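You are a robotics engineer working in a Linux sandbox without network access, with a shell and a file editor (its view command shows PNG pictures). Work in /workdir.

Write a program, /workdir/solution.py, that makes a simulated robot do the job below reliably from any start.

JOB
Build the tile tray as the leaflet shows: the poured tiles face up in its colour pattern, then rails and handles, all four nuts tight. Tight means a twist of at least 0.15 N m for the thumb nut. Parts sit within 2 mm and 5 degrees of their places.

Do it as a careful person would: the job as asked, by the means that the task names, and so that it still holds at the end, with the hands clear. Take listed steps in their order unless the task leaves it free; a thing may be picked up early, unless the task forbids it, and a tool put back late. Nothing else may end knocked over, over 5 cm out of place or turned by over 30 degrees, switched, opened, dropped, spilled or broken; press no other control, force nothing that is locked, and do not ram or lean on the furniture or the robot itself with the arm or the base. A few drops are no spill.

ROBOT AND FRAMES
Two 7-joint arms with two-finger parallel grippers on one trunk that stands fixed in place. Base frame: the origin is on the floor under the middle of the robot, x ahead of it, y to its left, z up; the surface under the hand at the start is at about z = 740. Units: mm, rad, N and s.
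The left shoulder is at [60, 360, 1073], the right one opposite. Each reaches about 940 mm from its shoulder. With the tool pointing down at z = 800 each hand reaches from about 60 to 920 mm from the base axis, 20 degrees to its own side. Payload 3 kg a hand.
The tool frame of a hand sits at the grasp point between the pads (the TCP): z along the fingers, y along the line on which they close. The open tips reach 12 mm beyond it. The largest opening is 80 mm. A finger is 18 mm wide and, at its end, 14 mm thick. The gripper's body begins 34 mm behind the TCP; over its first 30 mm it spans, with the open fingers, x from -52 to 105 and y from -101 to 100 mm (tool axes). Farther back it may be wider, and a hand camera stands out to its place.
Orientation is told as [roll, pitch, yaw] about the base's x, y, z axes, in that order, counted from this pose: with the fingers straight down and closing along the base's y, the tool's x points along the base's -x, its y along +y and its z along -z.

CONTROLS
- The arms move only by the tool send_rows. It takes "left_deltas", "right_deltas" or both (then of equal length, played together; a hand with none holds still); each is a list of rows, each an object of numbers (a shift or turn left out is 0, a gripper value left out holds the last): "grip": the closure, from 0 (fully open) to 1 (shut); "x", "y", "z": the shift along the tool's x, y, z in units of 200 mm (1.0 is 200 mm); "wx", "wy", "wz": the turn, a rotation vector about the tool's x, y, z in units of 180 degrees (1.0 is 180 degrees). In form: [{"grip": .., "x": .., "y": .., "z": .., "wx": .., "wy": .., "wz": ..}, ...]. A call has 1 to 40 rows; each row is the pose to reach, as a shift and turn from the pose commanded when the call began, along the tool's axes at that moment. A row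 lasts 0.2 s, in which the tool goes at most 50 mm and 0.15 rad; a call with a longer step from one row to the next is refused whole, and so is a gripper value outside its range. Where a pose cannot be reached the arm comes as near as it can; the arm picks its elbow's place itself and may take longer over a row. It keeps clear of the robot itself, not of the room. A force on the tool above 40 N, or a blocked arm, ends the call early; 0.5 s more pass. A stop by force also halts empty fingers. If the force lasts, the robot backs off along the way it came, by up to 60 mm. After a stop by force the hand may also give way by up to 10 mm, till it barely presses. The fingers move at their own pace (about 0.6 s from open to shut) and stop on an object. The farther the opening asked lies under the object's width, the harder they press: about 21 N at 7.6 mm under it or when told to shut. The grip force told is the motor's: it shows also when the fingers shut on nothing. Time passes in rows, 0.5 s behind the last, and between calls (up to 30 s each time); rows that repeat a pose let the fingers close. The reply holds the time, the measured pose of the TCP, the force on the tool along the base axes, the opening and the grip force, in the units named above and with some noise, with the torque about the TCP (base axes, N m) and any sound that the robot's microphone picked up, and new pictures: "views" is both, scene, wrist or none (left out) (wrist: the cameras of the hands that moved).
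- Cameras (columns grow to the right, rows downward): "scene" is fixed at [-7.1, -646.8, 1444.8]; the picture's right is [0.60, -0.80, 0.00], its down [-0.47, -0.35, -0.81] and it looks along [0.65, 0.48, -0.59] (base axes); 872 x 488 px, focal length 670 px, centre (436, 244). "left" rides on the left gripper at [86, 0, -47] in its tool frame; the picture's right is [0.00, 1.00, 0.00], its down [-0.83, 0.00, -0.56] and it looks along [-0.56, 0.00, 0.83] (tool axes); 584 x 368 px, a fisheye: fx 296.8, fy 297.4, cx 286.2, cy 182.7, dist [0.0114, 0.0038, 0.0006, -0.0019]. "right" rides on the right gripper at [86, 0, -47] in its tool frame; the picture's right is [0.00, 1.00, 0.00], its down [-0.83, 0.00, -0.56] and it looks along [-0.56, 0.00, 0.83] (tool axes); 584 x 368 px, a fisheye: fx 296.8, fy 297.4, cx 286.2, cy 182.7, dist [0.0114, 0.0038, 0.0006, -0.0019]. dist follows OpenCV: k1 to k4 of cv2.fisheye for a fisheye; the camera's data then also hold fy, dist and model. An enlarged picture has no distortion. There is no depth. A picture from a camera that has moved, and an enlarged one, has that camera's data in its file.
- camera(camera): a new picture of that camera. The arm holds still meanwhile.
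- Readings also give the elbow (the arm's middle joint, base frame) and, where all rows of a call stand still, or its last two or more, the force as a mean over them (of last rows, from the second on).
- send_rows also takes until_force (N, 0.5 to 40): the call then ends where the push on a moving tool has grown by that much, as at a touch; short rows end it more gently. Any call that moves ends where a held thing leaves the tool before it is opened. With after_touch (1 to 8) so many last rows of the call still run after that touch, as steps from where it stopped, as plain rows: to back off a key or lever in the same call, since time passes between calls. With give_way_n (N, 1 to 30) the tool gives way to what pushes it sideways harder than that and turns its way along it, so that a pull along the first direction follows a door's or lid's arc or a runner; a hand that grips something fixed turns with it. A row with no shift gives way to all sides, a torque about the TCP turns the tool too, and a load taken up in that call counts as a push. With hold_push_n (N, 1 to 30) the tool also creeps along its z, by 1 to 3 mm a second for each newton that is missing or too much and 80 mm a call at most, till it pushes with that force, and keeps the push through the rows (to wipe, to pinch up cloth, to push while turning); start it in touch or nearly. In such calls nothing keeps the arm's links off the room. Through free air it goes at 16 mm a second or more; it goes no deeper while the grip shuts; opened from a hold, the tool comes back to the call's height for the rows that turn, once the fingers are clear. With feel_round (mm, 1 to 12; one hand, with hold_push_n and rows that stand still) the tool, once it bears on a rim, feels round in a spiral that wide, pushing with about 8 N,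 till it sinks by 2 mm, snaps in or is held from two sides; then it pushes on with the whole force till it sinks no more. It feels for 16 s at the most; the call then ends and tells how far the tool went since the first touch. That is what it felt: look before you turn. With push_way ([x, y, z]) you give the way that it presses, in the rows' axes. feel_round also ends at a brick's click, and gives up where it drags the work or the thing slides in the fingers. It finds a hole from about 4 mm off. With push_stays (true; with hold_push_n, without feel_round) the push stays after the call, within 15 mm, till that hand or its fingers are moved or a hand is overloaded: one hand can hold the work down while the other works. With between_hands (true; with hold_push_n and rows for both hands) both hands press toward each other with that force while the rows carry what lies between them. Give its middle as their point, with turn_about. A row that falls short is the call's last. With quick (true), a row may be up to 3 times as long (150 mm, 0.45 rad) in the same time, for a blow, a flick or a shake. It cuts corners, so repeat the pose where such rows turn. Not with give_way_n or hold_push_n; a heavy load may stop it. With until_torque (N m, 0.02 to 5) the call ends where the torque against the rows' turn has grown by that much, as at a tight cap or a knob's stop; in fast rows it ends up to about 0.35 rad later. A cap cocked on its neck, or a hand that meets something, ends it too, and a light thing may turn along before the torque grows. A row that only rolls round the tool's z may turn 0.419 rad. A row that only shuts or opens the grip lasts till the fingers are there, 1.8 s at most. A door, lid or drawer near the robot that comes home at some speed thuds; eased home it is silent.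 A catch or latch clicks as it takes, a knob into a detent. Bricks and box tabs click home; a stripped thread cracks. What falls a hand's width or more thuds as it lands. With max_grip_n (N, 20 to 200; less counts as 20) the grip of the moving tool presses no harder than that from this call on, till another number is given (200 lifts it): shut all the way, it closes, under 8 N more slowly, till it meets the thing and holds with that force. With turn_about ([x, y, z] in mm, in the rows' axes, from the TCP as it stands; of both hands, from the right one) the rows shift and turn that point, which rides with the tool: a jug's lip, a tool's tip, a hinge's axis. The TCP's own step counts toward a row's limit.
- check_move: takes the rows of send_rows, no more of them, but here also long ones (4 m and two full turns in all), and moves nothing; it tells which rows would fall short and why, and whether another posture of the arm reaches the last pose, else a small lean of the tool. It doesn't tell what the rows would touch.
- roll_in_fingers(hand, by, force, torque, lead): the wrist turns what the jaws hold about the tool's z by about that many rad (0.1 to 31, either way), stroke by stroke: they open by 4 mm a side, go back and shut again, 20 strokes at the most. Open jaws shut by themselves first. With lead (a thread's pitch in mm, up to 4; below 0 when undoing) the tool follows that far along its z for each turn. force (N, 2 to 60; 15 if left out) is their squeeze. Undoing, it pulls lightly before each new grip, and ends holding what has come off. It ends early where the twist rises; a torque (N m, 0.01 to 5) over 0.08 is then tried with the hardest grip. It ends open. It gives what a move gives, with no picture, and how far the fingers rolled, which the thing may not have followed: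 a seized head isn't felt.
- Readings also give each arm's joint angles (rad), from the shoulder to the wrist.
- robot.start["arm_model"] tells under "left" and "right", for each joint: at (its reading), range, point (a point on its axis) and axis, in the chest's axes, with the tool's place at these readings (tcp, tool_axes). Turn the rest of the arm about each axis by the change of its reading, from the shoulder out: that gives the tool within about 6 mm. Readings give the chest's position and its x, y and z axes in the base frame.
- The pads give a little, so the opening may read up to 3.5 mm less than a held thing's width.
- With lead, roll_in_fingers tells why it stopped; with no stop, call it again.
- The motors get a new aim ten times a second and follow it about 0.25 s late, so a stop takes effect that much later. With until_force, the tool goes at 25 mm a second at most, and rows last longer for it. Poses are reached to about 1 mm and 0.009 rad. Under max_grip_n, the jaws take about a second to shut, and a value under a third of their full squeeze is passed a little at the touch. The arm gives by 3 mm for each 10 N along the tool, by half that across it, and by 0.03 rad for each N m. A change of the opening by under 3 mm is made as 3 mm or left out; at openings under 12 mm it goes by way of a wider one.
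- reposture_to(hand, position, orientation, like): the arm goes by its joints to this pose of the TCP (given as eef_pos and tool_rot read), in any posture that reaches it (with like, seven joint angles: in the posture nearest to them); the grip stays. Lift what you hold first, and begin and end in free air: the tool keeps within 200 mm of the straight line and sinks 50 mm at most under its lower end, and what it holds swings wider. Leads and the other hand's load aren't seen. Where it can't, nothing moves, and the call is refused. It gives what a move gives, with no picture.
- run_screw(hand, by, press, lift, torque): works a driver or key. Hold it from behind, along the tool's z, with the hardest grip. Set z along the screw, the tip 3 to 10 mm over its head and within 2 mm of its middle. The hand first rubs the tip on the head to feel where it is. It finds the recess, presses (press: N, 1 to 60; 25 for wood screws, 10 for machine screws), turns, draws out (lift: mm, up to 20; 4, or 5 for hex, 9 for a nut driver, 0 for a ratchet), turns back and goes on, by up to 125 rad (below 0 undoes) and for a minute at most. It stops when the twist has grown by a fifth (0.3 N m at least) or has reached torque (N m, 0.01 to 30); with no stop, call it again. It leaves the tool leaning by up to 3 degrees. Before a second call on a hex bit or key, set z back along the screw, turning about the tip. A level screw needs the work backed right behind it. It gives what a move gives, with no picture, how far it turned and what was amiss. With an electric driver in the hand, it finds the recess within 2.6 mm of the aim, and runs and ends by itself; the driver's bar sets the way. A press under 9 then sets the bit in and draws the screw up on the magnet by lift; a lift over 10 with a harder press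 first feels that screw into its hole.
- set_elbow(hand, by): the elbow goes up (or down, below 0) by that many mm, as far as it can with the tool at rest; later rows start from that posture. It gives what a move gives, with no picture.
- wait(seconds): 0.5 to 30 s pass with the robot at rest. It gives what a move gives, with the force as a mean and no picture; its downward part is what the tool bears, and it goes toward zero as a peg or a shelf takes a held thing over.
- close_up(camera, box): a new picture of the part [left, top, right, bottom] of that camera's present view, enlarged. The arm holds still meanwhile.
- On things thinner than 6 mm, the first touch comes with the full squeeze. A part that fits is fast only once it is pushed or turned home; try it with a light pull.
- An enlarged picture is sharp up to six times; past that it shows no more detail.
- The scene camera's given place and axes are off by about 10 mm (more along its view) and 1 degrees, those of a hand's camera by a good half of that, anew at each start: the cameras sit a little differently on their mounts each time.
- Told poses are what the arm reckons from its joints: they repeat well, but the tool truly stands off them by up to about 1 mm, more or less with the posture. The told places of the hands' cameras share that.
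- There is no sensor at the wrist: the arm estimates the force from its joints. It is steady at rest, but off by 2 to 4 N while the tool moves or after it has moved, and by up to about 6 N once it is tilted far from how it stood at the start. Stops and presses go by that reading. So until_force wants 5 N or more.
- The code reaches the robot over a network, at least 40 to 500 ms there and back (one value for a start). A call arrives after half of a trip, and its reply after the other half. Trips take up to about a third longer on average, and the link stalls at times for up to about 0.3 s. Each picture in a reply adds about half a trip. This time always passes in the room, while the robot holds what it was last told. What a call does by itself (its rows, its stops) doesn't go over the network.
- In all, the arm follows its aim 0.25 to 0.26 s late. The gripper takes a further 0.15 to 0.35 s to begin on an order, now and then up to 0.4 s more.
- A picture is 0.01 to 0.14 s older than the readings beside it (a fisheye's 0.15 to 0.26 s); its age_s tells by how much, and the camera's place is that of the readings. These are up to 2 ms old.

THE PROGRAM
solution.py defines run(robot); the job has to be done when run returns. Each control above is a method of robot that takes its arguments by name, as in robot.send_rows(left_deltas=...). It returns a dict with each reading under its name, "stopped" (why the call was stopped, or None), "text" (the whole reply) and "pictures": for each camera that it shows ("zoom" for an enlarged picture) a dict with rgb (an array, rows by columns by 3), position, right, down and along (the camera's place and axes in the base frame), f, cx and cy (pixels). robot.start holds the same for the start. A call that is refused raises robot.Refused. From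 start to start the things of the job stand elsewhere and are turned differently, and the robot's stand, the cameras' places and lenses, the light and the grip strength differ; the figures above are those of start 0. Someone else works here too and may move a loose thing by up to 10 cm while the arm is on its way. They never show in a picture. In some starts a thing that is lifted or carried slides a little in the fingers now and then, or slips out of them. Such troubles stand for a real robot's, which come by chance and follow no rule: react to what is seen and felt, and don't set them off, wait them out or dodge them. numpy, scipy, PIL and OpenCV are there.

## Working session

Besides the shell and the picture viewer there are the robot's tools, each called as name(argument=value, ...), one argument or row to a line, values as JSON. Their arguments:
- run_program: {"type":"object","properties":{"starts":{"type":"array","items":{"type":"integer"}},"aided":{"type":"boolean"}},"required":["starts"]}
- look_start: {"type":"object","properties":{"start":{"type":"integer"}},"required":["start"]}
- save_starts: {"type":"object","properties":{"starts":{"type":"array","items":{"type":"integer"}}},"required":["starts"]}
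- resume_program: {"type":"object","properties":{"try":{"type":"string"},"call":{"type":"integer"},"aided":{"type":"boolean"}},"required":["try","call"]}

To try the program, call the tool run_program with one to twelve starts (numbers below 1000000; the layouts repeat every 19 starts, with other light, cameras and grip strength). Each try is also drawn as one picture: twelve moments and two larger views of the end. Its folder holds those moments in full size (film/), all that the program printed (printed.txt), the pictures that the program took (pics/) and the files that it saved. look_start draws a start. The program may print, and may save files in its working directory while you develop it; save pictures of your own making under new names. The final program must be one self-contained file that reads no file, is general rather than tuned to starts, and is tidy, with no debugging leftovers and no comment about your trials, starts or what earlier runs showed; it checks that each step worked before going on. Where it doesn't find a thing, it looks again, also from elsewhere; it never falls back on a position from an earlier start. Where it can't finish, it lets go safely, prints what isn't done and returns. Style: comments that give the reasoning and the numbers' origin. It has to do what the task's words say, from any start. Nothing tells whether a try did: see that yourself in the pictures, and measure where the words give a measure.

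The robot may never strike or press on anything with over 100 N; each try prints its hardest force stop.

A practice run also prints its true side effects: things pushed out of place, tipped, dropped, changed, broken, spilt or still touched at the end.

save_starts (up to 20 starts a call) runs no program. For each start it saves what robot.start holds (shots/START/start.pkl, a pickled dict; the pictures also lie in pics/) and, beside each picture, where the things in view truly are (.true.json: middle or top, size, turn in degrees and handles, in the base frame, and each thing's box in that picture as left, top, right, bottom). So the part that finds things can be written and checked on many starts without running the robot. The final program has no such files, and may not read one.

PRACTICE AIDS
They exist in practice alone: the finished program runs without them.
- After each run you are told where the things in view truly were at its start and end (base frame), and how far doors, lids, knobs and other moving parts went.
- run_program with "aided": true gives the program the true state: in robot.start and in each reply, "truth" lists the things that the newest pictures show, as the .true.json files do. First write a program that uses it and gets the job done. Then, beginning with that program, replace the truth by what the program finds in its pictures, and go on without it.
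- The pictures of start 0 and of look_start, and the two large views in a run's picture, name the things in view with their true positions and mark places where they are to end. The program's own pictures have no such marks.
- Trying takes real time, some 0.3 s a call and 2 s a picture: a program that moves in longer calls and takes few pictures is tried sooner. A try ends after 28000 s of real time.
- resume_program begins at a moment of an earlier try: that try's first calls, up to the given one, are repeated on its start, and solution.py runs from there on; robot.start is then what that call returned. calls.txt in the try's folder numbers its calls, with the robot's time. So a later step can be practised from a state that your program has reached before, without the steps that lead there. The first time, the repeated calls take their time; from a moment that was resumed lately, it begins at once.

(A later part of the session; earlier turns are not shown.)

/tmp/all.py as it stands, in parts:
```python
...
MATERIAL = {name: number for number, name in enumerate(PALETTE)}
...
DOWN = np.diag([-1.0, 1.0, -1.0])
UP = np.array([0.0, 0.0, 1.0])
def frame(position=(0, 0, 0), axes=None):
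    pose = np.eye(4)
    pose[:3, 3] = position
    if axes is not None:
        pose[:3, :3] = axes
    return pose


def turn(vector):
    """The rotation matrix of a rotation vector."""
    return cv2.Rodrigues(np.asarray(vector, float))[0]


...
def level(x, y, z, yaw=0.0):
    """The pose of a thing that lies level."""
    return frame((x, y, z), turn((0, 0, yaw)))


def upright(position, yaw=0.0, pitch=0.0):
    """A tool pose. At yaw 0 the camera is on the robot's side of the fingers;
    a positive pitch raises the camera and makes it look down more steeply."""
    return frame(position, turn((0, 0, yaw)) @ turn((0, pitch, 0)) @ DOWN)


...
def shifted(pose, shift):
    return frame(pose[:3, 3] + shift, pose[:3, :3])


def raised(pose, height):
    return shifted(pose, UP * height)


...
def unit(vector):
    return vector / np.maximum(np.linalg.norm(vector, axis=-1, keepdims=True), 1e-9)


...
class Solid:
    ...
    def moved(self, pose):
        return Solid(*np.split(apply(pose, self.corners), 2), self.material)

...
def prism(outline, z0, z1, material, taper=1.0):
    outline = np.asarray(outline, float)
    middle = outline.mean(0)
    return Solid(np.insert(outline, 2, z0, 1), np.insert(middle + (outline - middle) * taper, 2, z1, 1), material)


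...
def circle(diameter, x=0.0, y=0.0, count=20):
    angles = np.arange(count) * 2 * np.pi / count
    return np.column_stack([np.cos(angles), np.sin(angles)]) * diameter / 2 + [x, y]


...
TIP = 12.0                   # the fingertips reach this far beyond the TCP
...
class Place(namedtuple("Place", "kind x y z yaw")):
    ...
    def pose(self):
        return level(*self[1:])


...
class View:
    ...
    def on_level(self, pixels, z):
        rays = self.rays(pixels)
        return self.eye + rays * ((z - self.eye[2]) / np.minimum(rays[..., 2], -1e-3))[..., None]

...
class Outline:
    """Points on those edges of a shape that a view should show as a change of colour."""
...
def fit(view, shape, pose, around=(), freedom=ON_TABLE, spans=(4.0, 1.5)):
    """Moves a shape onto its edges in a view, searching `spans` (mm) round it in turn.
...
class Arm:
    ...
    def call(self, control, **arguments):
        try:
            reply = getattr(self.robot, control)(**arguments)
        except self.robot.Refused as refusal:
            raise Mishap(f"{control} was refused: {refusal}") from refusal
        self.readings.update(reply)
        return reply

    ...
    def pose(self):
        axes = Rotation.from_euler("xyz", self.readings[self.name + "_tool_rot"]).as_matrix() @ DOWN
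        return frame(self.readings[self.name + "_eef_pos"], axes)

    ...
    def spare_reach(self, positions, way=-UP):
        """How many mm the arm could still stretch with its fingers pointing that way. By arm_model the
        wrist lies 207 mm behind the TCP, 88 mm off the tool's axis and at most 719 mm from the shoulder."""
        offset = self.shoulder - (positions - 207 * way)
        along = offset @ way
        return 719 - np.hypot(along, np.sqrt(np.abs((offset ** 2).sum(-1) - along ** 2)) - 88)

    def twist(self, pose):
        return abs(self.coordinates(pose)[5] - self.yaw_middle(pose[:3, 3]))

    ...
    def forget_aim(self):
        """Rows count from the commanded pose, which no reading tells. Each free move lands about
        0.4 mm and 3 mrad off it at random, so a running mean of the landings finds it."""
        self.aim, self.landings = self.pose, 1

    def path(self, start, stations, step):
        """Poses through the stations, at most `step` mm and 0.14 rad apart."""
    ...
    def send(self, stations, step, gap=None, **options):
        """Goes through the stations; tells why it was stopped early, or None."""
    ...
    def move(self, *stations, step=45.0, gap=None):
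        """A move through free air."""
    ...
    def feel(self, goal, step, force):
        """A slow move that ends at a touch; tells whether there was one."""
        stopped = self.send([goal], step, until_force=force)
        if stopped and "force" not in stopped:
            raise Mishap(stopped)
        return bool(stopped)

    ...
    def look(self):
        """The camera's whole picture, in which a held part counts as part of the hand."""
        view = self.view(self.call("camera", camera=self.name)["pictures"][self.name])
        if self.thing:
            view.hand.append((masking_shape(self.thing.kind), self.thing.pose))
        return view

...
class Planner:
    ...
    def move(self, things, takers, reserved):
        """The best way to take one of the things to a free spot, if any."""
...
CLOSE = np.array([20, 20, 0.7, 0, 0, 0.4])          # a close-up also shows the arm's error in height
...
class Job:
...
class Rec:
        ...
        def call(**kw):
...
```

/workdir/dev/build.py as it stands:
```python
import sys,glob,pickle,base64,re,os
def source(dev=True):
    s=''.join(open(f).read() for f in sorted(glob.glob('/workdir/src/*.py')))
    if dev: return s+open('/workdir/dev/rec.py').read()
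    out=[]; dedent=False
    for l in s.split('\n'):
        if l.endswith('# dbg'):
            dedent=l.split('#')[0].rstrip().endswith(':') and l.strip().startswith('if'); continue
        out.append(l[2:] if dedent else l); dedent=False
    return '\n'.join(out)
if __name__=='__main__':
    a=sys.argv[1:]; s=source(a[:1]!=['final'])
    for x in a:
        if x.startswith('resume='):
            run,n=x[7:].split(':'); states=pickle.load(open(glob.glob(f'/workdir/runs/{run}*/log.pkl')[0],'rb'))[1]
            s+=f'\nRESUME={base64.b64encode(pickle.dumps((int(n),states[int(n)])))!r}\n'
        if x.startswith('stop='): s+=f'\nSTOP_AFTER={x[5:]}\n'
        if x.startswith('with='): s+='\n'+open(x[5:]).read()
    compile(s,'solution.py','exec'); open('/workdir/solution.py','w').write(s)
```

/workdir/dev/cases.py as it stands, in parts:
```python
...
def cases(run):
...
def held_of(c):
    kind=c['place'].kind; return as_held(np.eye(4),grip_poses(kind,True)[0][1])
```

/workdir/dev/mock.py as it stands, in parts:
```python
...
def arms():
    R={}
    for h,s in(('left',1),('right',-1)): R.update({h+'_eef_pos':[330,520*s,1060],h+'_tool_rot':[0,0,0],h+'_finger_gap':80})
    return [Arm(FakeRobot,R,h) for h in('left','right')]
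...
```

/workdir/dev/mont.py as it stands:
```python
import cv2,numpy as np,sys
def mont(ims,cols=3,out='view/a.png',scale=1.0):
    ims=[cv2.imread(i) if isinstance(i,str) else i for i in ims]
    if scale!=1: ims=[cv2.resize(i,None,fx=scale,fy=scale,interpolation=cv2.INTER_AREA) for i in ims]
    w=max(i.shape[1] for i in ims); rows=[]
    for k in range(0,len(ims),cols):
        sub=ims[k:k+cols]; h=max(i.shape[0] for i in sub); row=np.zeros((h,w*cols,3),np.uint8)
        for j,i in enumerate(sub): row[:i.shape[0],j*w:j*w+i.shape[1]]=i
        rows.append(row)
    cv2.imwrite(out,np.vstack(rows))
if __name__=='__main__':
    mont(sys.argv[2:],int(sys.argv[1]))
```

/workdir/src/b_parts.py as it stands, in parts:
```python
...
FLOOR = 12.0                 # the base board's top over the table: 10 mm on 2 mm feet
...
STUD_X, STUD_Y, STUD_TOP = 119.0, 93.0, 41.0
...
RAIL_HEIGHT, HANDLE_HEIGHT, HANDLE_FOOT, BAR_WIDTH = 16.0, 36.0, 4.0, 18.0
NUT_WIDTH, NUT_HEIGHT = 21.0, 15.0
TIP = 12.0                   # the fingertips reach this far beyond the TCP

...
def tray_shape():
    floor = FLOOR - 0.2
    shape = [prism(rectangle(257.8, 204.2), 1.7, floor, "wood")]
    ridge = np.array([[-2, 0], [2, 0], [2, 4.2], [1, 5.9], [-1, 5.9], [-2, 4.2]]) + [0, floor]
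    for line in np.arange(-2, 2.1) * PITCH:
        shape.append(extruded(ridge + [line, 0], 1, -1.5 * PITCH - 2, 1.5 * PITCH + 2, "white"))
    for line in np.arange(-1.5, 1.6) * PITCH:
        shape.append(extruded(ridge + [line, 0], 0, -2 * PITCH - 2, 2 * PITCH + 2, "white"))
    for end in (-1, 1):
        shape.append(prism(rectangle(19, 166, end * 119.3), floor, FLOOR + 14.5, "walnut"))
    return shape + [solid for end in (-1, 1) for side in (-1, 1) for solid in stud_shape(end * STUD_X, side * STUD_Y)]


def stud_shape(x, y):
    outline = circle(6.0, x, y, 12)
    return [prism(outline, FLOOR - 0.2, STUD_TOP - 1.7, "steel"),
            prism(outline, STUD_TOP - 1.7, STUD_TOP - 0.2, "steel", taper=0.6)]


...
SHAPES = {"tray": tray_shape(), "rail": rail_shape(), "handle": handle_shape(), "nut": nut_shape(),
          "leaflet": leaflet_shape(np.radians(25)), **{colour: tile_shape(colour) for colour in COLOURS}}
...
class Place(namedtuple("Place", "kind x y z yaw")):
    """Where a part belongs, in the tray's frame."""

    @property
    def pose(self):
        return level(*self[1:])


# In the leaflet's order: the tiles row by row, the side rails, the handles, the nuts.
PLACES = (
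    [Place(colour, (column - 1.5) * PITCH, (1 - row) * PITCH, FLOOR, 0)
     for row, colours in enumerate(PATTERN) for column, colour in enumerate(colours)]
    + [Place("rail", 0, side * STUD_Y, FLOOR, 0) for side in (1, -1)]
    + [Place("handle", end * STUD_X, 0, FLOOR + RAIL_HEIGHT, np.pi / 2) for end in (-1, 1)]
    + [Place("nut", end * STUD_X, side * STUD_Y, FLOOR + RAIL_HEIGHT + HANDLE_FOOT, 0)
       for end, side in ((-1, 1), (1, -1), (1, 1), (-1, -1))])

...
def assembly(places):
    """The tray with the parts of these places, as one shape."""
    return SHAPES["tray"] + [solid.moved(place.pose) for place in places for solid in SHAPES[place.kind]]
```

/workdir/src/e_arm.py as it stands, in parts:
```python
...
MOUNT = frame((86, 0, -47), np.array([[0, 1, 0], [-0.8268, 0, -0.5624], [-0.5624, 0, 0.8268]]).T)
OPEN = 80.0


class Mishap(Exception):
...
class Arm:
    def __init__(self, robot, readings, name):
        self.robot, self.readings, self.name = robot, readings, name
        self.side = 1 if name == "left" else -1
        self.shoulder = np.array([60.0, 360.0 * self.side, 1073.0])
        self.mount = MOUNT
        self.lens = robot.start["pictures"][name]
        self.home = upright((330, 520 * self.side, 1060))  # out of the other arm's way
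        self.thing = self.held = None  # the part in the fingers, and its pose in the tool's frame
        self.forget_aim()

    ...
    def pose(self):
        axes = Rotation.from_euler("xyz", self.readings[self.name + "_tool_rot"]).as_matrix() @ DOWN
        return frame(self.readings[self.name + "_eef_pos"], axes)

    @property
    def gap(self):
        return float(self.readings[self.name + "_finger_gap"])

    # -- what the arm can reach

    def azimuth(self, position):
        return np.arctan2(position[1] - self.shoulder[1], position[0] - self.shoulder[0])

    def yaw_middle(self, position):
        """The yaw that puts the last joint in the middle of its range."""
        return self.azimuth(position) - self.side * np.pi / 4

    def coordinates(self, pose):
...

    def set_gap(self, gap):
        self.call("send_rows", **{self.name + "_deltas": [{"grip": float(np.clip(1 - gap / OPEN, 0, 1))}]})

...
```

run_program(
  starts=[130],
)

```text
start 130: the program ran to its end; ended at 34 s after 22 calls; force stops 0; side effects: none; picture: runs/017_start130/film.png
truly, at the start (base frame, mm): tray base middle [665.0, 82.0, 760.0], turned 171.0 degrees; poured tile middle [527.0, 378.0, 744.0], turned -2.0 degrees; poured tile middle [637.0, 353.0, 744.0], turned -56.0 degrees; poured tile middle [546.0, 613.0, 744.0], turned -151.0 degrees; poured tile middle [694.0, 458.0, 744.0], turned 125.0 degrees; poured tile middle [471.0, 174.0, 744.0], turned -7.0 degrees; poured tile middle [641.0, 611.0, 744.0], turned -106.0 degrees; poured tile middle [559.0, 257.0, 744.0], turned 138.0 degrees; poured tile middle [701.0, 262.0, 744.0], turned -70.0 degrees; poured tile middle [780.0, 327.0, 744.0], turned 121.0 degrees; poured tile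 middle [881.0, 494.0, 744.0], turned -16.0 degrees; poured tile middle [514.0, 456.0, 744.0], turned -89.0 degrees; poured tile middle [786.0, 452.0, 744.0], turned -173.0 degrees; side rail middle [475.0, -115.0, 748.0], turned 87.0 degrees; tray handle middle [699.0, -172.0, 758.0], turned -83.0 degrees; side rail middle [683.0, -107.0, 748.0], turned 179.0 degrees
truly, at the end (base frame, mm): tray base middle [665.0, 82.0, 760.0], turned 171.0 degrees; poured tile middle [527.0, 378.0, 744.0], turned -2.0 degrees; poured tile middle [637.0, 353.0, 744.0], turned -56.0 degrees; poured tile middle [546.0, 613.0, 744.0], turned -151.0 degrees; poured tile middle [694.0, 458.0, 744.0], turned 125.0 degrees; poured tile middle [471.0, 174.0, 744.0], turned -7.0 degrees; poured tile middle [641.0, 611.0, 744.0], turned -106.0 degrees; poured tile middle [559.0, 257.0, 744.0], turned 138.0 degrees; poured tile middle [701.0, 262.0, 744.0], turned -70.0 degrees; poured tile middle [780.0, 327.0, 744.0], turned 121.0 degrees; poured tile middle [941.0, 484.0, 744.0], turned -15.0 degrees; poured tile middle [514.0, 456.0, 744.0], turned -89.0 degrees; poured tile middle [764.0, 436.0, 744.0], turned -145.0 degrees; side rail middle [475.0, -115.0, 748.0], turned 87.0 degrees; tray handle middle [699.0, -172.0, 758.0], turned -83.0 degrees; side rail middle [683.0, -107.0, 748.0], turned 179.0 degrees
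[-0.173, 0.068, -0.154, 1.986, 0.014, 1.093, -0.333] [ 599.8  540.1 1070.7]
[-0.178, 0.063, -0.15, 1.991, 0.01, 1.089, -0.333] [ 598.5  541.2 1070.7]
[-0.176, 0.068, -0.148, 1.988, 0.01, 1.087, -0.33] [ 599.9  540.1 1069.8]
['time_s: 16.9'] 16.9
2.6 {'stopped': None, 'text': 'left hand would fall short: row 13 (row 13: the arm is stretched; short by 11.0 mm and 3.91 rad; another posture of the arm reaches the last pose)'}
2.75 {'stopped': None, 'text': 'left hand would fall short: row 13, 14 (row 13: the arm is stretched; short by 16.0 mm and 3.368 rad; another posture of the arm reaches the last pose)'}
2.9 {'stopped': None, 'text': 'left hand would fall short: row 13, 14 (row 13: joint 7 at its end (1 is at the shoulder); short by 1.0 mm and 0.192 rad; another posture of the arm reaches the last pose)'}
3.0 {'stopped': None, 'text': 'left hand would fall short: row 12, 13 (row 12: joint 7 at its end (1 is at the shoulder); short by 1.0 mm and 0.314 rad; another posture of the arm reaches the last pose)'}
23.338550372749978 0.9461930191237924
False [-0.07 -0.44 -5.69] [0.3, -0.3, 1.1]
None [-47.27  -8.34  -8.49] [4.8, 1.5, 5.3]
None [-85.47 -14.44  -8.39] [6.6, 2.0, 6.3]
```

```bash
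cd /workdir && cat runs/017_start130/trace.txt | cut -c1-190 | tail -12; python3 - <<'E'
import sys,glob; sys.path.insert(0,'/workdir/dev')
from mont import mont
f=sorted(glob.glob('/workdir/runs/017_start130/pics/*left.png'))[1:]
mont(f+[sorted(glob.glob('/workdir/runs/017_start130/film/*'))[8]],3,scale=0.8)
E
```

```text
11 send_rows left_=12 (1.2) 21.1 [722.1, 466.5, 963.9] [0.248, 0.044, -1.567] [-0.9, 0.3, 1.0] 0.0 23.3
12 send_rows left_=5 (0.9) 22.9 [869.2, 491.5, 853.1] [0.246, 0.042, -1.562] [-0.7, 0.3, 0.6] 0.0 23.6
13 camera camer=left (0.7)
14 send_rows left_=2 (0.6) 24.6 [869.1, 490.9, 774.0] [0.247, 0.042, -1.562] [0.1, -0.8, 0.7] 0.0 23.5
15 send_rows left_=9 until=5 (0.9) 27.2 [869.1, 490.8, 757.8] [0.247, 0.042, -1.562] [0.3, -0.3, 1.1] 0.0 23.9
16 camera camer=left (0.9)
17 send_rows left_=6 hold_=6 push_=[-0.03961008131905263, -0.24421253144077534, 0.9689124217106447] (0.9) 29.6 [821.9, 482.9, 755.0] [0.257, 0.037, -1.569] [4.8, 1.5, 5.3] 0.0 23.2
18 camera camer=left (0.7)
19 send_rows left_=5 (0.9) 31.7 [783.7, 476.8, 755.1] [0.262, 0.039, -1.569] [6.6, 2.0, 6.3] 0.0 22.9
20 camera camer=left (0.7)
21 send_rows left_=2 (0.7) 33.4 [780.9, 476.6, 829.0] [0.251, 0.037, -1.569] [-1.0, 0.9, -0.3] 0.0 23.4
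22 camera camer=left (0.8)
```

View /workdir/view/a.png

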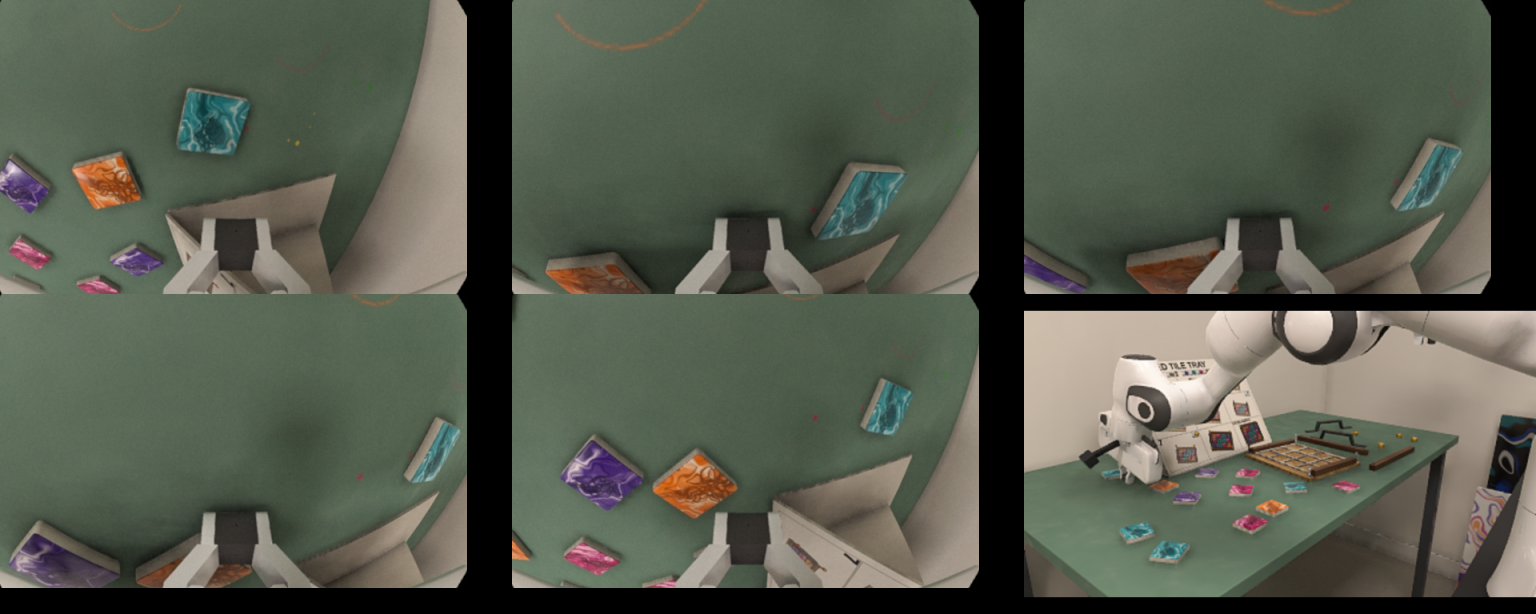

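```bash
cd /workdir && cat > dev/x9.py <<'E'
def run(robot):
    robot=Rec(robot); job=Job(robot); arm=job.arms[0]
    j=lambda:print(arm.readings['left_joint angles'],arm.pose[:3,3])
    home=upright((640,540,1070))
    for k in range(3): arm.move(upright((330,520,1060)),upright((620,-130,1060),1.5),upright((700,400,1060)),home); j()
    r=arm.call('reposture_to',hand='left',position=[640,540,1070],orientation=[0,0,0],like=[-0.3,0.17,0,1.85,0,1.1,-0.3]); j(); arm.forget_aim()
    r=arm.call('set_elbow',hand='left',by=100); j(); arm.forget_aim()
    def tool_at(tip,yaw,lean):
        axes=turn(np.cross(out,UP)*lean)@turn((0,0,yaw))@DOWN
        return frame(tip-TIP*axes[:,2],axes)
    tile=np.array([880,493,748.4]); out=unit((tile-arm.shoulder)*(1,1,0))
    t=tool_at(tile-out*8+UP*14*np.sin(0.25),np.radians(-90),0.25)
    arm.move(raised(shifted(t,-out*150),200),gap=0); arm.move(raised(t,90)); arm.move(raised(t,10)); arm.move(raised(t,40))
    v=arm.look(); m=(v.materials==MATERIAL['teal']); m=cv2.morphologyEx(m.astype(np.uint8),cv2.MORPH_OPEN,np.ones((5,5)))
    sp=v.on_level(np.argwhere(m)[:,::-1],748); sp=sp[np.linalg.norm(sp-tile,axis=1)<130]; tile=np.median(sp,0); print('tile',tile)
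    out=unit((tile-arm.shoulder)*(1,1,0))
    t=tool_at(tile-out*10+UP*14*np.sin(0.42),np.radians(-90),0.42); print(arm.spare_reach(t[:3,3],t[:3,2]),arm.twist(t))
    arm.move(raised(t,15)); j()
    print(arm.feel(raised(t,-10),2,5),(arm.pose-t)[:3,3],arm.readings['left_ft_force'])
    arm.look()
    print(arm.send([shifted(arm.aim,-out*40)],10,hold_push_n=5,push_way=[float(v) for v in -UP@arm.aim[:3,:3]]),(arm.pose-t)[:3,3],arm.readings['left_ft_force'])
    arm.look(); arm.forget_aim()
    print(arm.send([raised(shifted(arm.aim,-out*40),-1)],10),(arm.pose-t)[:3,3],arm.readings['left_ft_force'])
    arm.look()
    arm.move(raised(arm.aim,80)); arm.look()
E
python3 dev/build.py with=dev/x9.py
```

```text
(no output)
```

run_program(
  starts=[130],
)

```text
start 130: the program crashed; ended at 5 s after 1 calls; force stops 0; side effects: none; picture: runs/018_start130/film.png
truly, at the start (base frame, mm): tray base middle [665.0, 82.0, 760.0], turned 171.0 degrees; poured tile middle [527.0, 378.0, 744.0], turned -2.0 degrees; poured tile middle [637.0, 353.0, 744.0], turned -56.0 degrees; poured tile middle [546.0, 613.0, 744.0], turned -151.0 degrees; poured tile middle [694.0, 458.0, 744.0], turned 125.0 degrees; poured tile middle [471.0, 174.0, 744.0], turned -7.0 degrees; poured tile middle [641.0, 611.0, 744.0], turned -106.0 degrees; poured tile middle [559.0, 257.0, 744.0], turned 138.0 degrees; poured tile middle [701.0, 262.0, 744.0], turned -70.0 degrees; poured tile middle [780.0, 327.0, 744.0], turned 121.0 degrees; poured tile middle [881.0, 494.0, 744.0], turned -16.0 degrees; poured tile middle [514.0, 456.0, 744.0], turned -89.0 degrees; poured tile middle [786.0, 452.0, 744.0], turned -173.0 degrees; side rail middle [475.0, -115.0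, 748.0], turned 87.0 degrees; tray handle middle [699.0, -172.0, 758.0], turned -83.0 degrees; side rail middle [683.0, -107.0, 748.0], turned 179.0 degrees
truly, at the end (base frame, mm): tray base middle [665.0, 82.0, 760.0], turned 171.0 degrees; poured tile middle [527.0, 378.0, 744.0], turned -2.0 degrees; poured tile middle [637.0, 353.0, 744.0], turned -56.0 degrees; poured tile middle [546.0, 613.0, 744.0], turned -151.0 degrees; poured tile middle [694.0, 458.0, 744.0], turned 125.0 degrees; poured tile middle [471.0, 174.0, 744.0], turned -7.0 degrees; poured tile middle [641.0, 611.0, 744.0], turned -106.0 degrees; poured tile middle [559.0, 257.0, 744.0], turned 138.0 degrees; poured tile middle [701.0, 262.0, 744.0], turned -70.0 degrees; poured tile middle [780.0, 327.0, 744.0], turned 121.0 degrees; poured tile middle [881.0, 494.0, 744.0], turned -16.0 degrees; poured tile middle [514.0, 456.0, 744.0], turned -89.0 degrees; poured tile middle [786.0, 452.0, 744.0], turned -173.0 degrees; side rail middle [475.0, -115.0, 748.0], turned 87.0 degrees; tray handle middle [699.0, -172.0, 758.0], turned -83.0 degrees; side rail middle [683.0, -107.0, 748.0], turned 179.0 degrees
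Traceback (most recent call last):
  File "solution.py", line 1775, in run
    for k in range(3): arm.move(upright((330,520,1060)),upright((620,-130,1060),1.5),upright((700,400,1060)),home); j()
                       ~~~~~~~~^^^^^^^^^^^^^^^^^^^^^^^^^^^^^^^^^^^^^^^^^^^^^^^^^^^^^^^^^^^^^^^^^^^^^^^^^^^^^^^^^^^
  File "solution.py", line 940, in move
    raise Mishap(f"the {self.name} arm fell short")
<run_path>.Mishap: the left arm fell short
```

```bash
cd /workdir && cat runs/018_start130/trace.txt | cut -c1-250; cat runs/018_start130/calls.txt | cut -c1-400 | head
```

```text
1 send_rows left_=38 (2.4) 4.9 [543.7, 40.3, 1060.5] [0.001, -0.007, 1.11] [0.2, 0.9, 0.1] 80.0 0.1
1 4.9 s send_rows
```

```bash
cd /workdir && sed -i 's|    home=upright((640,540,1070))|    home=upright((640,540,1070)); job.arms[1].move(upright((640,-540,1070)))|' dev/x9.py && python3 dev/build.py with=dev/x9.py
```

```text
(no output)
```

run_program(
  starts=[130],
)

```text
start 130: the program ran to its end; ended at 54 s after 20 calls; force stops 0; side effects: none; picture: runs/019_start130/film.png
truly, at the start (base frame, mm): tray base middle [665.0, 82.0, 760.0], turned 171.0 degrees; poured tile middle [527.0, 378.0, 744.0], turned -2.0 degrees; poured tile middle [637.0, 353.0, 744.0], turned -56.0 degrees; poured tile middle [546.0, 613.0, 744.0], turned -151.0 degrees; poured tile middle [694.0, 458.0, 744.0], turned 125.0 degrees; poured tile middle [471.0, 174.0, 744.0], turned -7.0 degrees; poured tile middle [641.0, 611.0, 744.0], turned -106.0 degrees; poured tile middle [559.0, 257.0, 744.0], turned 138.0 degrees; poured tile middle [701.0, 262.0, 744.0], turned -70.0 degrees; poured tile middle [780.0, 327.0, 744.0], turned 121.0 degrees; poured tile middle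 [881.0, 494.0, 744.0], turned -16.0 degrees; poured tile middle [514.0, 456.0, 744.0], turned -89.0 degrees; poured tile middle [786.0, 452.0, 744.0], turned -173.0 degrees; side rail middle [475.0, -115.0, 748.0], turned 87.0 degrees; tray handle middle [699.0, -172.0, 758.0], turned -83.0 degrees; side rail middle [683.0, -107.0, 748.0], turned 179.0 degrees
truly, at the end (base frame, mm): tray base middle [665.0, 82.0, 760.0], turned 171.0 degrees; poured tile middle [527.0, 378.0, 744.0], turned -2.0 degrees; poured tile middle [637.0, 353.0, 744.0], turned -56.0 degrees; poured tile middle [546.0, 613.0, 744.0], turned -151.0 degrees; poured tile middle [694.0, 458.0, 744.0], turned 125.0 degrees; poured tile middle [471.0, 174.0, 744.0], turned -7.0 degrees; poured tile middle [641.0, 611.0, 744.0], turned -106.0 degrees; poured tile middle [559.0, 257.0, 744.0], turned 138.0 degrees; poured tile middle [701.0, 262.0, 744.0], turned -70.0 degrees; poured tile middle [780.0, 327.0, 744.0], turned 121.0 degrees; poured tile middle [876.0, 493.0, 744.0], turned -16.0 degrees; poured tile middle [514.0, 456.0, 744.0], turned -89.0 degrees; poured tile middle [786.0, 451.0, 744.0], turned -173.0 degrees; side rail middle [475.0, -115.0, 748.0], turned 87.0 degrees; tray handle middle [699.0, -172.0, 758.0], turned -83.0 degrees; side rail middle [683.0, -107.0, 748.0], turned 179.0 degrees
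[0.304, 0.223, -0.649, 1.836, 0.147, 1.129, -0.396] [ 641.5  538.1 1069.8]
[0.297, 0.223, -0.646, 1.834, 0.154, 1.136, -0.405] [ 640.4  539.6 1070.4]
[0.298, 0.216, -0.646, 1.845, 0.141, 1.122, -0.398] [ 639.5  540.3 1069.8]
[-0.278, 0.182, -0.024, 1.836, 0.0, 1.126, -0.302] [ 640.7  539.9 1070.2]
[-0.276, 0.182, -0.024, 1.836, 0.0, 1.126, -0.304] [ 640.7  539.8 1069.9]
tile [881.17 500.83 748.  ]
47.31378283616698 0.9552444430699164
[-0.251, 1.114, 0.106, 1.225, -0.197, 0.393, -1.627] [866.3 497.9 779.6]
True [0.81 0.09 0.53] [-2.1, -0.5, 2.3]
None [-39.79  -6.81  -4.27] [-0.9, -0.7, 0.9]
None [-79.09 -13.91  -5.07] [-0.6, -1.2, 2.3]
```

```bash
cd /workdir && python3 - <<'E'
s=open('dev/x9.py').read()
s=s.replace("    for k in range(3): arm.move(upright((330,520,1060)),upright((620,-130,1060),1.5),upright((700,400,1060)),home); j()\n","    arm.move(home)\n")
s=''.join(l for l in s.splitlines(True) if 'reposture' not in l and 'set_elbow' not in l)
s=s.replace("tile-out*10+","tile+out*10+")
s=s.replace("raised(shifted(arm.aim,-out*40),-1)","raised(shifted(arm.aim,-out*15),-1)")
open('dev/x9.py','w').write(s)
E
python3 dev/build.py with=dev/x9.py
```

```text
(no output)
```

run_program(
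  starts=[130],
)

```text
start 130: the program ran to its end; ended at 24 s after 16 calls; force stops 0; side effects: none; picture: runs/020_start130/film.png
truly, at the start (base frame, mm): tray base middle [665.0, 82.0, 760.0], turned 171.0 degrees; poured tile middle [527.0, 378.0, 744.0], turned -2.0 degrees; poured tile middle [637.0, 353.0, 744.0], turned -56.0 degrees; poured tile middle [546.0, 613.0, 744.0], turned -151.0 degrees; poured tile middle [694.0, 458.0, 744.0], turned 125.0 degrees; poured tile middle [471.0, 174.0, 744.0], turned -7.0 degrees; poured tile middle [641.0, 611.0, 744.0], turned -106.0 degrees; poured tile middle [559.0, 257.0, 744.0], turned 138.0 degrees; poured tile middle [701.0, 262.0, 744.0], turned -70.0 degrees; poured tile middle [780.0, 327.0, 744.0], turned 121.0 degrees; poured tile middle [881.0, 494.0, 744.0], turned -16.0 degrees; poured tile middle [514.0, 456.0, 744.0], turned -89.0 degrees; poured tile middle [786.0, 452.0, 744.0], turned -173.0 degrees; side rail middle [475.0, -115.0, 748.0], turned 87.0 degrees; tray handle middle [699.0, -172.0, 758.0], turned -83.0 degrees; side rail middle [683.0, -107.0, 748.0], turned 179.0 degrees
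truly, at the end (base frame, mm): tray base middle [665.0, 82.0, 760.0], turned 171.0 degrees; poured tile middle [527.0, 378.0, 744.0], turned -2.0 degrees; poured tile middle [637.0, 353.0, 744.0], turned -56.0 degrees; poured tile middle [546.0, 613.0, 744.0], turned -151.0 degrees; poured tile middle [694.0, 458.0, 744.0], turned 125.0 degrees; poured tile middle [471.0, 174.0, 744.0], turned -7.0 degrees; poured tile middle [641.0, 611.0, 744.0], turned -106.0 degrees; poured tile middle [559.0, 257.0, 744.0], turned 138.0 degrees; poured tile middle [701.0, 262.0, 744.0], turned -70.0 degrees; poured tile middle [780.0, 327.0, 744.0], turned 121.0 degrees; poured tile middle [851.0, 487.0, 744.0], turned -14.0 degrees; poured tile middle [514.0, 456.0, 744.0], turned -89.0 degrees; poured tile middle [786.0, 452.0, 744.0], turned -173.0 degrees; side rail middle [475.0, -115.0, 748.0], turned 87.0 degrees; tray handle middle [699.0, -172.0, 758.0], turned -83.0 degrees; side rail middle [683.0, -107.0, 748.0], turned 179.0 degrees
tile [880.91 500.93 748.  ]
28.06972591059207 0.9554186494448081
[-0.213, 1.192, 0.065, 1.066, -0.105, 0.464, -1.688] [886.  501.2 780.6]
True [ 0.05 -0.4   0.83] [-1.3, -0.1, 1.4]
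None [-39.25  -6.     0.73] [-1.0, 1.1, 3.4]
None [-53.45  -9.5    0.33] [-0.8, 0.1, 6.8]
```

```bash
cd /workdir && python3 - <<'E'
import sys,glob; sys.path.insert(0,'/workdir/dev')
from mont import mont
import cv2
f=sorted(glob.glob('/workdir/runs/020_start130/pics/*left.png'))[2:5]
mont([cv2.resize(cv2.imread(x)[170:330,170:410],None,fx=2,fy=2) for x in f],3)
E
```

```text
(no output)
```

View /workdir/view/a.png

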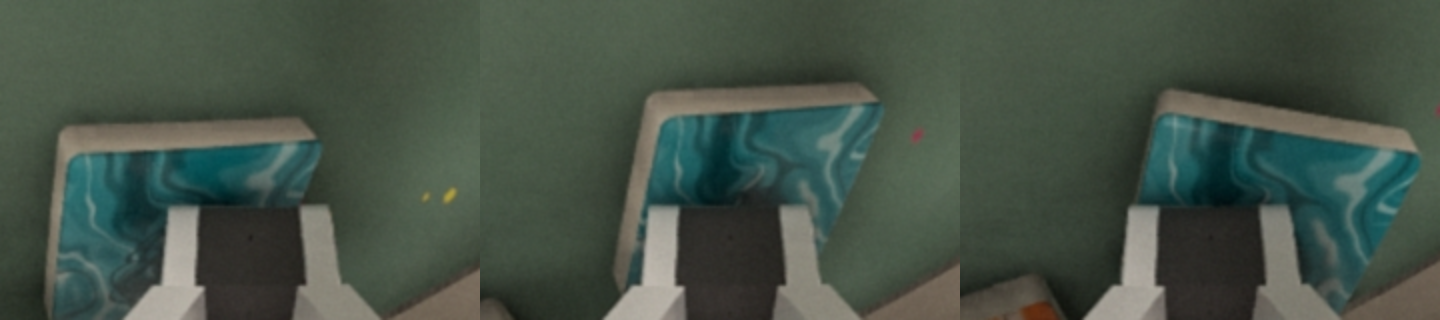

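```bash
cd /workdir && cat > dev/x9.py <<'E'
def run(robot):
    robot=Rec(robot); job=Job(robot); arm=job.arms[0]; job.arms[1].move(upright((640,-540,1070)))
    state={'p':np.array([641,611,744.])}
    def where():
        r=arm.call('camera',camera='left'); T=r['truth']; T=T['things'] if isinstance(T,dict) and 'things' in T else T
        if isinstance(T,dict): T=[t for v in T.values() for t in (v['things'] if isinstance(v,dict) else v)]
        t=min((t for t in T if 'tile' in t['name']),key=lambda t:np.linalg.norm(np.array(t['centre'])-state['p']))
        state['p']=np.array(t['centre'],float); return state['p'].copy()
    def stroke(yaw,lean,depth,way,step=8,dist=40):
        way=np.array(way,float)
        axes=turn(np.cross(-way,UP)*lean)@turn((0,0,yaw))@DOWN
        low=np.array([(x,y,TIP) for x in(-9,9) for y in(-14,14)])@axes.T
        z=low[:,2].min(); c=low[low[:,2]<z+0.3].mean(0)
        arm.move(frame(state['p']+UP*90,axes),gap=0); a=where()
        t=frame(a*(1,1,0)+UP*748.4-way*12-c,axes)
        arm.move(raised(t,10)); arm.feel(raised(t,-8),2,5); z0=arm.pose[2,3]-t[2,3]
        p=raised(arm.aim,-depth); arm.send([p,p],step); f0=np.array(arm.readings['left_ft_force'])
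        arm.send([shifted(p,way*dist)],step); f=np.array(arm.readings['left_ft_force']); z1=arm.pose[2,3]-t[2,3]
        arm.forget_aim(); arm.move(raised(arm.aim,70)); b=where()
        print('yaw %.1f lean %.2f depth %.1f step %d: z %.1f %.1f'%(yaw,lean,depth,step,z0,z1),f0,f,'followed',(b-a)[:2])
    X=(1,0,0); mX=(-1,0,0)
    stroke(0,0,2,X); stroke(0,0.3,2,mX); stroke(-1.57,0.4,2,X); stroke(-1.57,0.4,4,mX); stroke(-1.57,0.4,1,X,step=4); stroke(-1.57,0.4,2,mX,step=20)
    stroke(-2.2,0.4,2,mX); stroke(-0.8,0.4,2,X)
E
python3 dev/build.py with=dev/x9.py
```

```text
(no output)
```

run_program(
  starts=[130],
  aided=true,
)

```text
start 130: the program ran to its end; ended at 88 s after 65 calls; force stops 0; side effects: none; picture: runs/021_start130/film.png
truly, at the start (base frame, mm): tray base middle [665.0, 82.0, 760.0], turned 171.0 degrees; poured tile middle [527.0, 378.0, 744.0], turned -2.0 degrees; poured tile middle [637.0, 353.0, 744.0], turned -56.0 degrees; poured tile middle [546.0, 613.0, 744.0], turned -151.0 degrees; poured tile middle [694.0, 458.0, 744.0], turned 125.0 degrees; poured tile middle [471.0, 174.0, 744.0], turned -7.0 degrees; poured tile middle [641.0, 611.0, 744.0], turned -106.0 degrees; poured tile middle [559.0, 257.0, 744.0], turned 138.0 degrees; poured tile middle [701.0, 262.0, 744.0], turned -70.0 degrees; poured tile middle [780.0, 327.0, 744.0], turned 121.0 degrees; poured tile middle [881.0, 494.0, 744.0], turned -16.0 degrees; poured tile middle [514.0, 456.0, 744.0], turned -89.0 degrees; poured tile middle [786.0, 452.0, 744.0], turned -173.0 degrees; side rail middle [475.0, -115.0, 748.0], turned 87.0 degrees; tray handle middle [699.0, -172.0, 758.0], turned -83.0 degrees; side rail middle [683.0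, -107.0, 748.0], turned 179.0 degrees
truly, at the end (base frame, mm): tray base middle [665.0, 82.0, 760.0], turned 171.0 degrees; poured tile middle [527.0, 378.0, 744.0], turned -2.0 degrees; poured tile middle [637.0, 353.0, 744.0], turned -56.0 degrees; poured tile middle [540.0, 614.0, 744.0], turned -152.0 degrees; poured tile middle [694.0, 458.0, 744.0], turned 125.0 degrees; poured tile middle [471.0, 174.0, 744.0], turned -7.0 degrees; poured tile middle [633.0, 615.0, 744.0], turned -109.0 degrees; poured tile middle [559.0, 257.0, 744.0], turned 138.0 degrees; poured tile middle [701.0, 262.0, 744.0], turned -70.0 degrees; poured tile middle [780.0, 327.0, 744.0], turned 121.0 degrees; poured tile middle [881.0, 494.0, 744.0], turned -16.0 degrees; poured tile middle [514.0, 456.0, 744.0], turned -89.0 degrees; poured tile middle [786.0, 452.0, 744.0], turned -173.0 degrees; side rail middle [475.0, -115.0, 748.0], turned 87.0 degrees; tray handle middle [699.0, -172.0, 758.0], turned -83.0 degrees; side rail middle [683.0, -107.0, 748.0], turned 179.0 degrees
yaw 0.0 lean 0.00 depth 2.0 step 8: z 0.1 0.3 [-1.4 -0.8  4.8] [-1.9  1.7  4.7] followed [38.  0.]
yaw 0.0 lean 0.30 depth 2.0 step 8: z 0.2 0.2 [-2.  -0.2  5.3] [-2.7 -1.   6.7] followed [-38.   2.]
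yaw -1.6 lean 0.40 depth 2.0 step 8: z -0.0 -0.1 [-0.5  1.   4.7] [-0.4  3.2  3.3] followed [39.  1.]
yaw -1.6 lean 0.40 depth 4.0 step 8: z 0.1 -0.1 [-1.9  0.6  7.2] [ 1.1 -0.2  8.2] followed [-38.   0.]
yaw -1.6 lean 0.40 depth 1.0 step 4: z -0.1 -0.1 [0.1 0.3 2.9] [-1.1  1.6  2.9] followed [27.  0.]
yaw -1.6 lean 0.40 depth 2.0 step 20: z 0.1 -0.0 [-1.5 -0.5  3.9] [ 0.  -0.8  4.3] followed [-32.   0.]
yaw -2.2 lean 0.40 depth 2.0 step 8: z 0.3 -0.1 [-1.1  0.9  4. ] [-0.6 -1.2  4. ] followed [-35.   0.]
yaw -0.8 lean 0.40 depth 2.0 step 8: z -0.0 -0.0 [ 0.  -0.4  4.6] [-0.9  1.7  4.7] followed [31.  1.]
```

```bash
cd /workdir && cp -r src /tmp/src_v1 && python3 - <<'E'
import re
def sub(f,a,b,n=1):
    s=open(f).read(); assert s.count(a)>=1,(f,a); assert n==0 or s.count(a)==n,(f,a,s.count(a)); open(f,'w').write(s.replace(a,b))
# ---- arm
f='src/e_arm.py'
sub(f,"""        self.home = upright((330, 520 * self.side, 1060))  # out of the other arm's way
""","""        # Out of the other arm's way, and far enough out that the elbow stays ahead of the shoulder.
        self.home = upright((640, 540 * self.side, 1070))
""")
sub(f,"""OPEN = 80.0
""","""OPEN = 80.0
HOME_JOINTS = [-0.3, 0.18, 0.0, 1.84, 0.0, 1.13, -0.3]  # of either arm at home, with its elbow straight up
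""")
sub(f,"""    # -- what the arm can reach
""","""    @property
    def swing(self):
        \"\"\"The third joint's angle: it creeps up on long ways, and the joints' ranges are lost to it.\"\"\"
        return abs(self.readings[self.name + "_joint angles"][2])

    # -- what the arm can reach
""")
sub(f,"""    def set_gap(self, gap):
""","""    def straighten(self):
        \"\"\"Brings the elbow back up; the arm has to be at home.\"\"\"
        self.call("reposture_to", hand=self.name, position=self.home[:3, 3].tolist(), orientation=[0, 0, 0],
                  like=HOME_JOINTS)
        self.forget_aim()

    def set_gap(self, gap):
""")
# ---- parts
f='src/b_parts.py'
sub(f,"""    return shape + [solid for end in (-1, 1) for side in (-1, 1) for solid in stud_shape(end * STUD_X, side * STUD_Y)]


def stud_shape(x, y):
    outline = circle(6.0, x, y, 12)
    return [prism(outline, FLOOR - 0.2, STUD_TOP - 1.7, "steel"),
            prism(outline, STUD_TOP - 1.7, STUD_TOP - 0.2, "steel", taper=0.6)]
""","""    return shape + [solid.moved(stud) for stud in STUDS for solid in stud_shape()]


def stud_shape():
    outline = circle(6.0, count=12)
    return [prism(outline, FLOOR - 0.2, STUD_TOP - 1.7, "steel"),
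            prism(outline, STUD_TOP - 1.7, STUD_TOP - 0.2, "steel", taper=0.6)]
""")
sub(f,"""TIP = 12.0  ""","""STUDS = [level(end * STUD_X, side * STUD_Y, 0) for end, side in ((-1, 1), (1, -1), (1, 1), (-1, -1))]
TIP = 12.0  """)
sub(f,"""    + [Place("nut", end * STUD_X, side * STUD_Y, FLOOR + RAIL_HEIGHT + HANDLE_FOOT, 0)
       for end, side in ((-1, 1), (1, -1), (1, 1), (-1, -1))])""","""    + [Place("nut", *stud[:2, 3], FLOOR + RAIL_HEIGHT + HANDLE_FOOT, 0) for stud in STUDS])""")
E
cat > /tmp/v6.py <<'E'
import sys; sys.path.insert(0,'/workdir/dev')
from cases import *
for runname in sys.argv[1:]:
  for c in cases(runname):
    k=PLACES.index(c['place'])
    if k<12 or not c['holding'] or (k==17 and c['n']>500): continue
    v=c['view']; around=[(SHAPES[c['place'].kind],v.tool@held_of(c))]
    shape=assembly(tuple(c['built']))
    pose,s=fit(v,shape,c['pose'],around,CLOSE,(4,2,1))
    studs=sorted((pose@st for st in STUDS),key=lambda p:np.linalg.norm(p[:3,3]-v.eye))
    out=[]
    for st in studs[:1]:
        others=[(SHAPES[p.kind],pose@p.pose) for p in c['built']]+[(SHAPES['tray'][:-8],pose)]+around
        p,s2=fit(v,stud_shape(),st,others,np.array([1,1,0,0,0,0]),(1.5,1,0.7))
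        out+=[len(Outline(v,stud_shape(),st,others)),'%.2f'%s2,(p-st)[:2,3],p[:3,3]]
    print(c['n'],c['arm'][0],k,'%.2f'%s,*out)
E
python3 /tmp/v6.py 016_start137 016_start139 016_start134
```

```text
303 l 12 0.75 37 0.95 [-0.05  0.02] [610.2  215.41 740.1 ]
336 r 12 0.76 36 1.00 [ 0.2  -0.02] [563.56 -17.71 739.82]
369 l 13 0.78 34 0.94 [0.25 0.11] [792.91 179.23 740.21]
387 r 14 0.73 20 1.00 [-0.27 -0.2 ] [562.28 -16.48 739.7 ]
392 r 14 0.73 20 1.00 [-0.33 -0.18] [562.89 -17.16 739.65]
425 l 15 0.81 20 0.90 [-0.08  0.26] [611.21 215.85 739.67]
443 r 16 0.56 20 1.00 [0.04 0.13] [563.26 -16.99 739.48]
479 l 17 0.58 23 0.91 [ 0.2  -0.02] [791.98 178.67 739.19]
369 r 12 0.73 36 1.00 [ 0.02 -0.35] [ 580.38 -148.65  739.91]
402 l 12 0.84 34 0.94 [-0.01 -0.08] [553.5   88.63 740.23]
420 r 13 0.63 36 0.86 [ 0.42 -0.1 ] [ 765.18 -127.7   739.94]
453 l 13 0.77 33 0.94 [ 0.13 -0.01] [738.59 110.17 740.23]
471 r 14 0.73 20 0.90 [-0.11 -0.41] [ 580.51 -150.51  739.37]
476 r 14 0.70 20 0.70 [-0.07 -0.38] [ 580.6  -149.55  739.89]
```

```bash
cd /workdir && cat > dev/held.py <<'E'
import sys,glob,re
for run in sys.argv[1:]:
  for d in sorted(glob.glob(f'/workdir/runs/{run}*/')):
    kind=''
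    try: L=open(d+'trace.txt').read().split('\n')
    except: L=open(d+'printed.txt').read().split('\n')
    for l in L:
        if l.startswith('## pick'): kind=l[8:22]+l[-10:]; k=0
        if l.startswith('##   held'):
            v=[float(x) for x in re.findall(r'-?\d+\.?\d*',l)]; k+=1
            if 'nut' not in kind and (max(map(abs,v[8:11]))>1.6 or max(map(abs,v[11:14]))>22 or v[0]<0.4): print(d[-13:-1],kind,k,l[2:])
E
python3 dev/held.py 015 016
```

```text
Traceback (most recent call last):
  File "/workdir/dev/held.py", line 11, in <module>
    if 'nut' not in kind and (max(map(abs,v[8:11]))>1.6 or max(map(abs,v[11:14]))>22 or v[0]<0.4): print(d[-13:-1],kind,k,l[2:])
                              ~~~^^^^^^^^^^^^^^^^^^
ValueError: max() iterable argument is empty
```

```bash
cd /workdir && sed -i 's/if .nut. not in kind and/if len(v)>=14 and "nut" not in kind and/' dev/held.py && python3 dev/held.py 015 016 | cut -c1-170 | head -20; grep -c "^## pick" runs/016*/trace.txt;  awk '/^## pick/{n++} /left the tool/ && /MISHAP/{print n}' runs/016_start139/trace.txt
```

```text
016_start134 magenta right  lean 0.00 1    held 0.90 [-0.04 -0.01 -0.03] [ 0. -2. -2.] loose 0.83 [8.75 0.   9.06] [   1. -770.   -5.]
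016_start137 rail left [874lean 22.00 1    held 0.29 [ 0.07 -0.05  0.05] [ 0. -2. -3.] loose 0.72 [-0.39 -0.75 -3.13] [  1. -34.   1.]
016_start139 orange left [8 lean 0.00 2    held 0.63 [-2.52 -0.05 -0.72] [  0. -10.   1.] loose 0.90 [-0.01  0.51 -4.07] [-0. 24. -1.]
016_start139 magenta left [ lean 0.00 2    held 0.17 [-0.1   0.01 -0.08] [-0. -1.  0.] loose 0.77 [-0.1   0.5  -3.51] [-0.  2. -1.]
016_start139 teal left [590 lean 0.00 2    held 0.67 [-1.97 -0.03 -0.55] [-0. -8.  0.] loose 0.94 [ 0.03  0.48 -3.07] [-0. 14. -1.]
016_start139 orange left [8lean 20.63 1    held 0.59 [0.23 0.   0.16] [-0.  0.  0.] loose 0.68 [ 1.84  0.18 -0.05] [ -1. -10.   1.]
runs/016_start134/trace.txt:9
runs/016_start137/trace.txt:33
runs/016_start139/trace.txt:23
4
16
```

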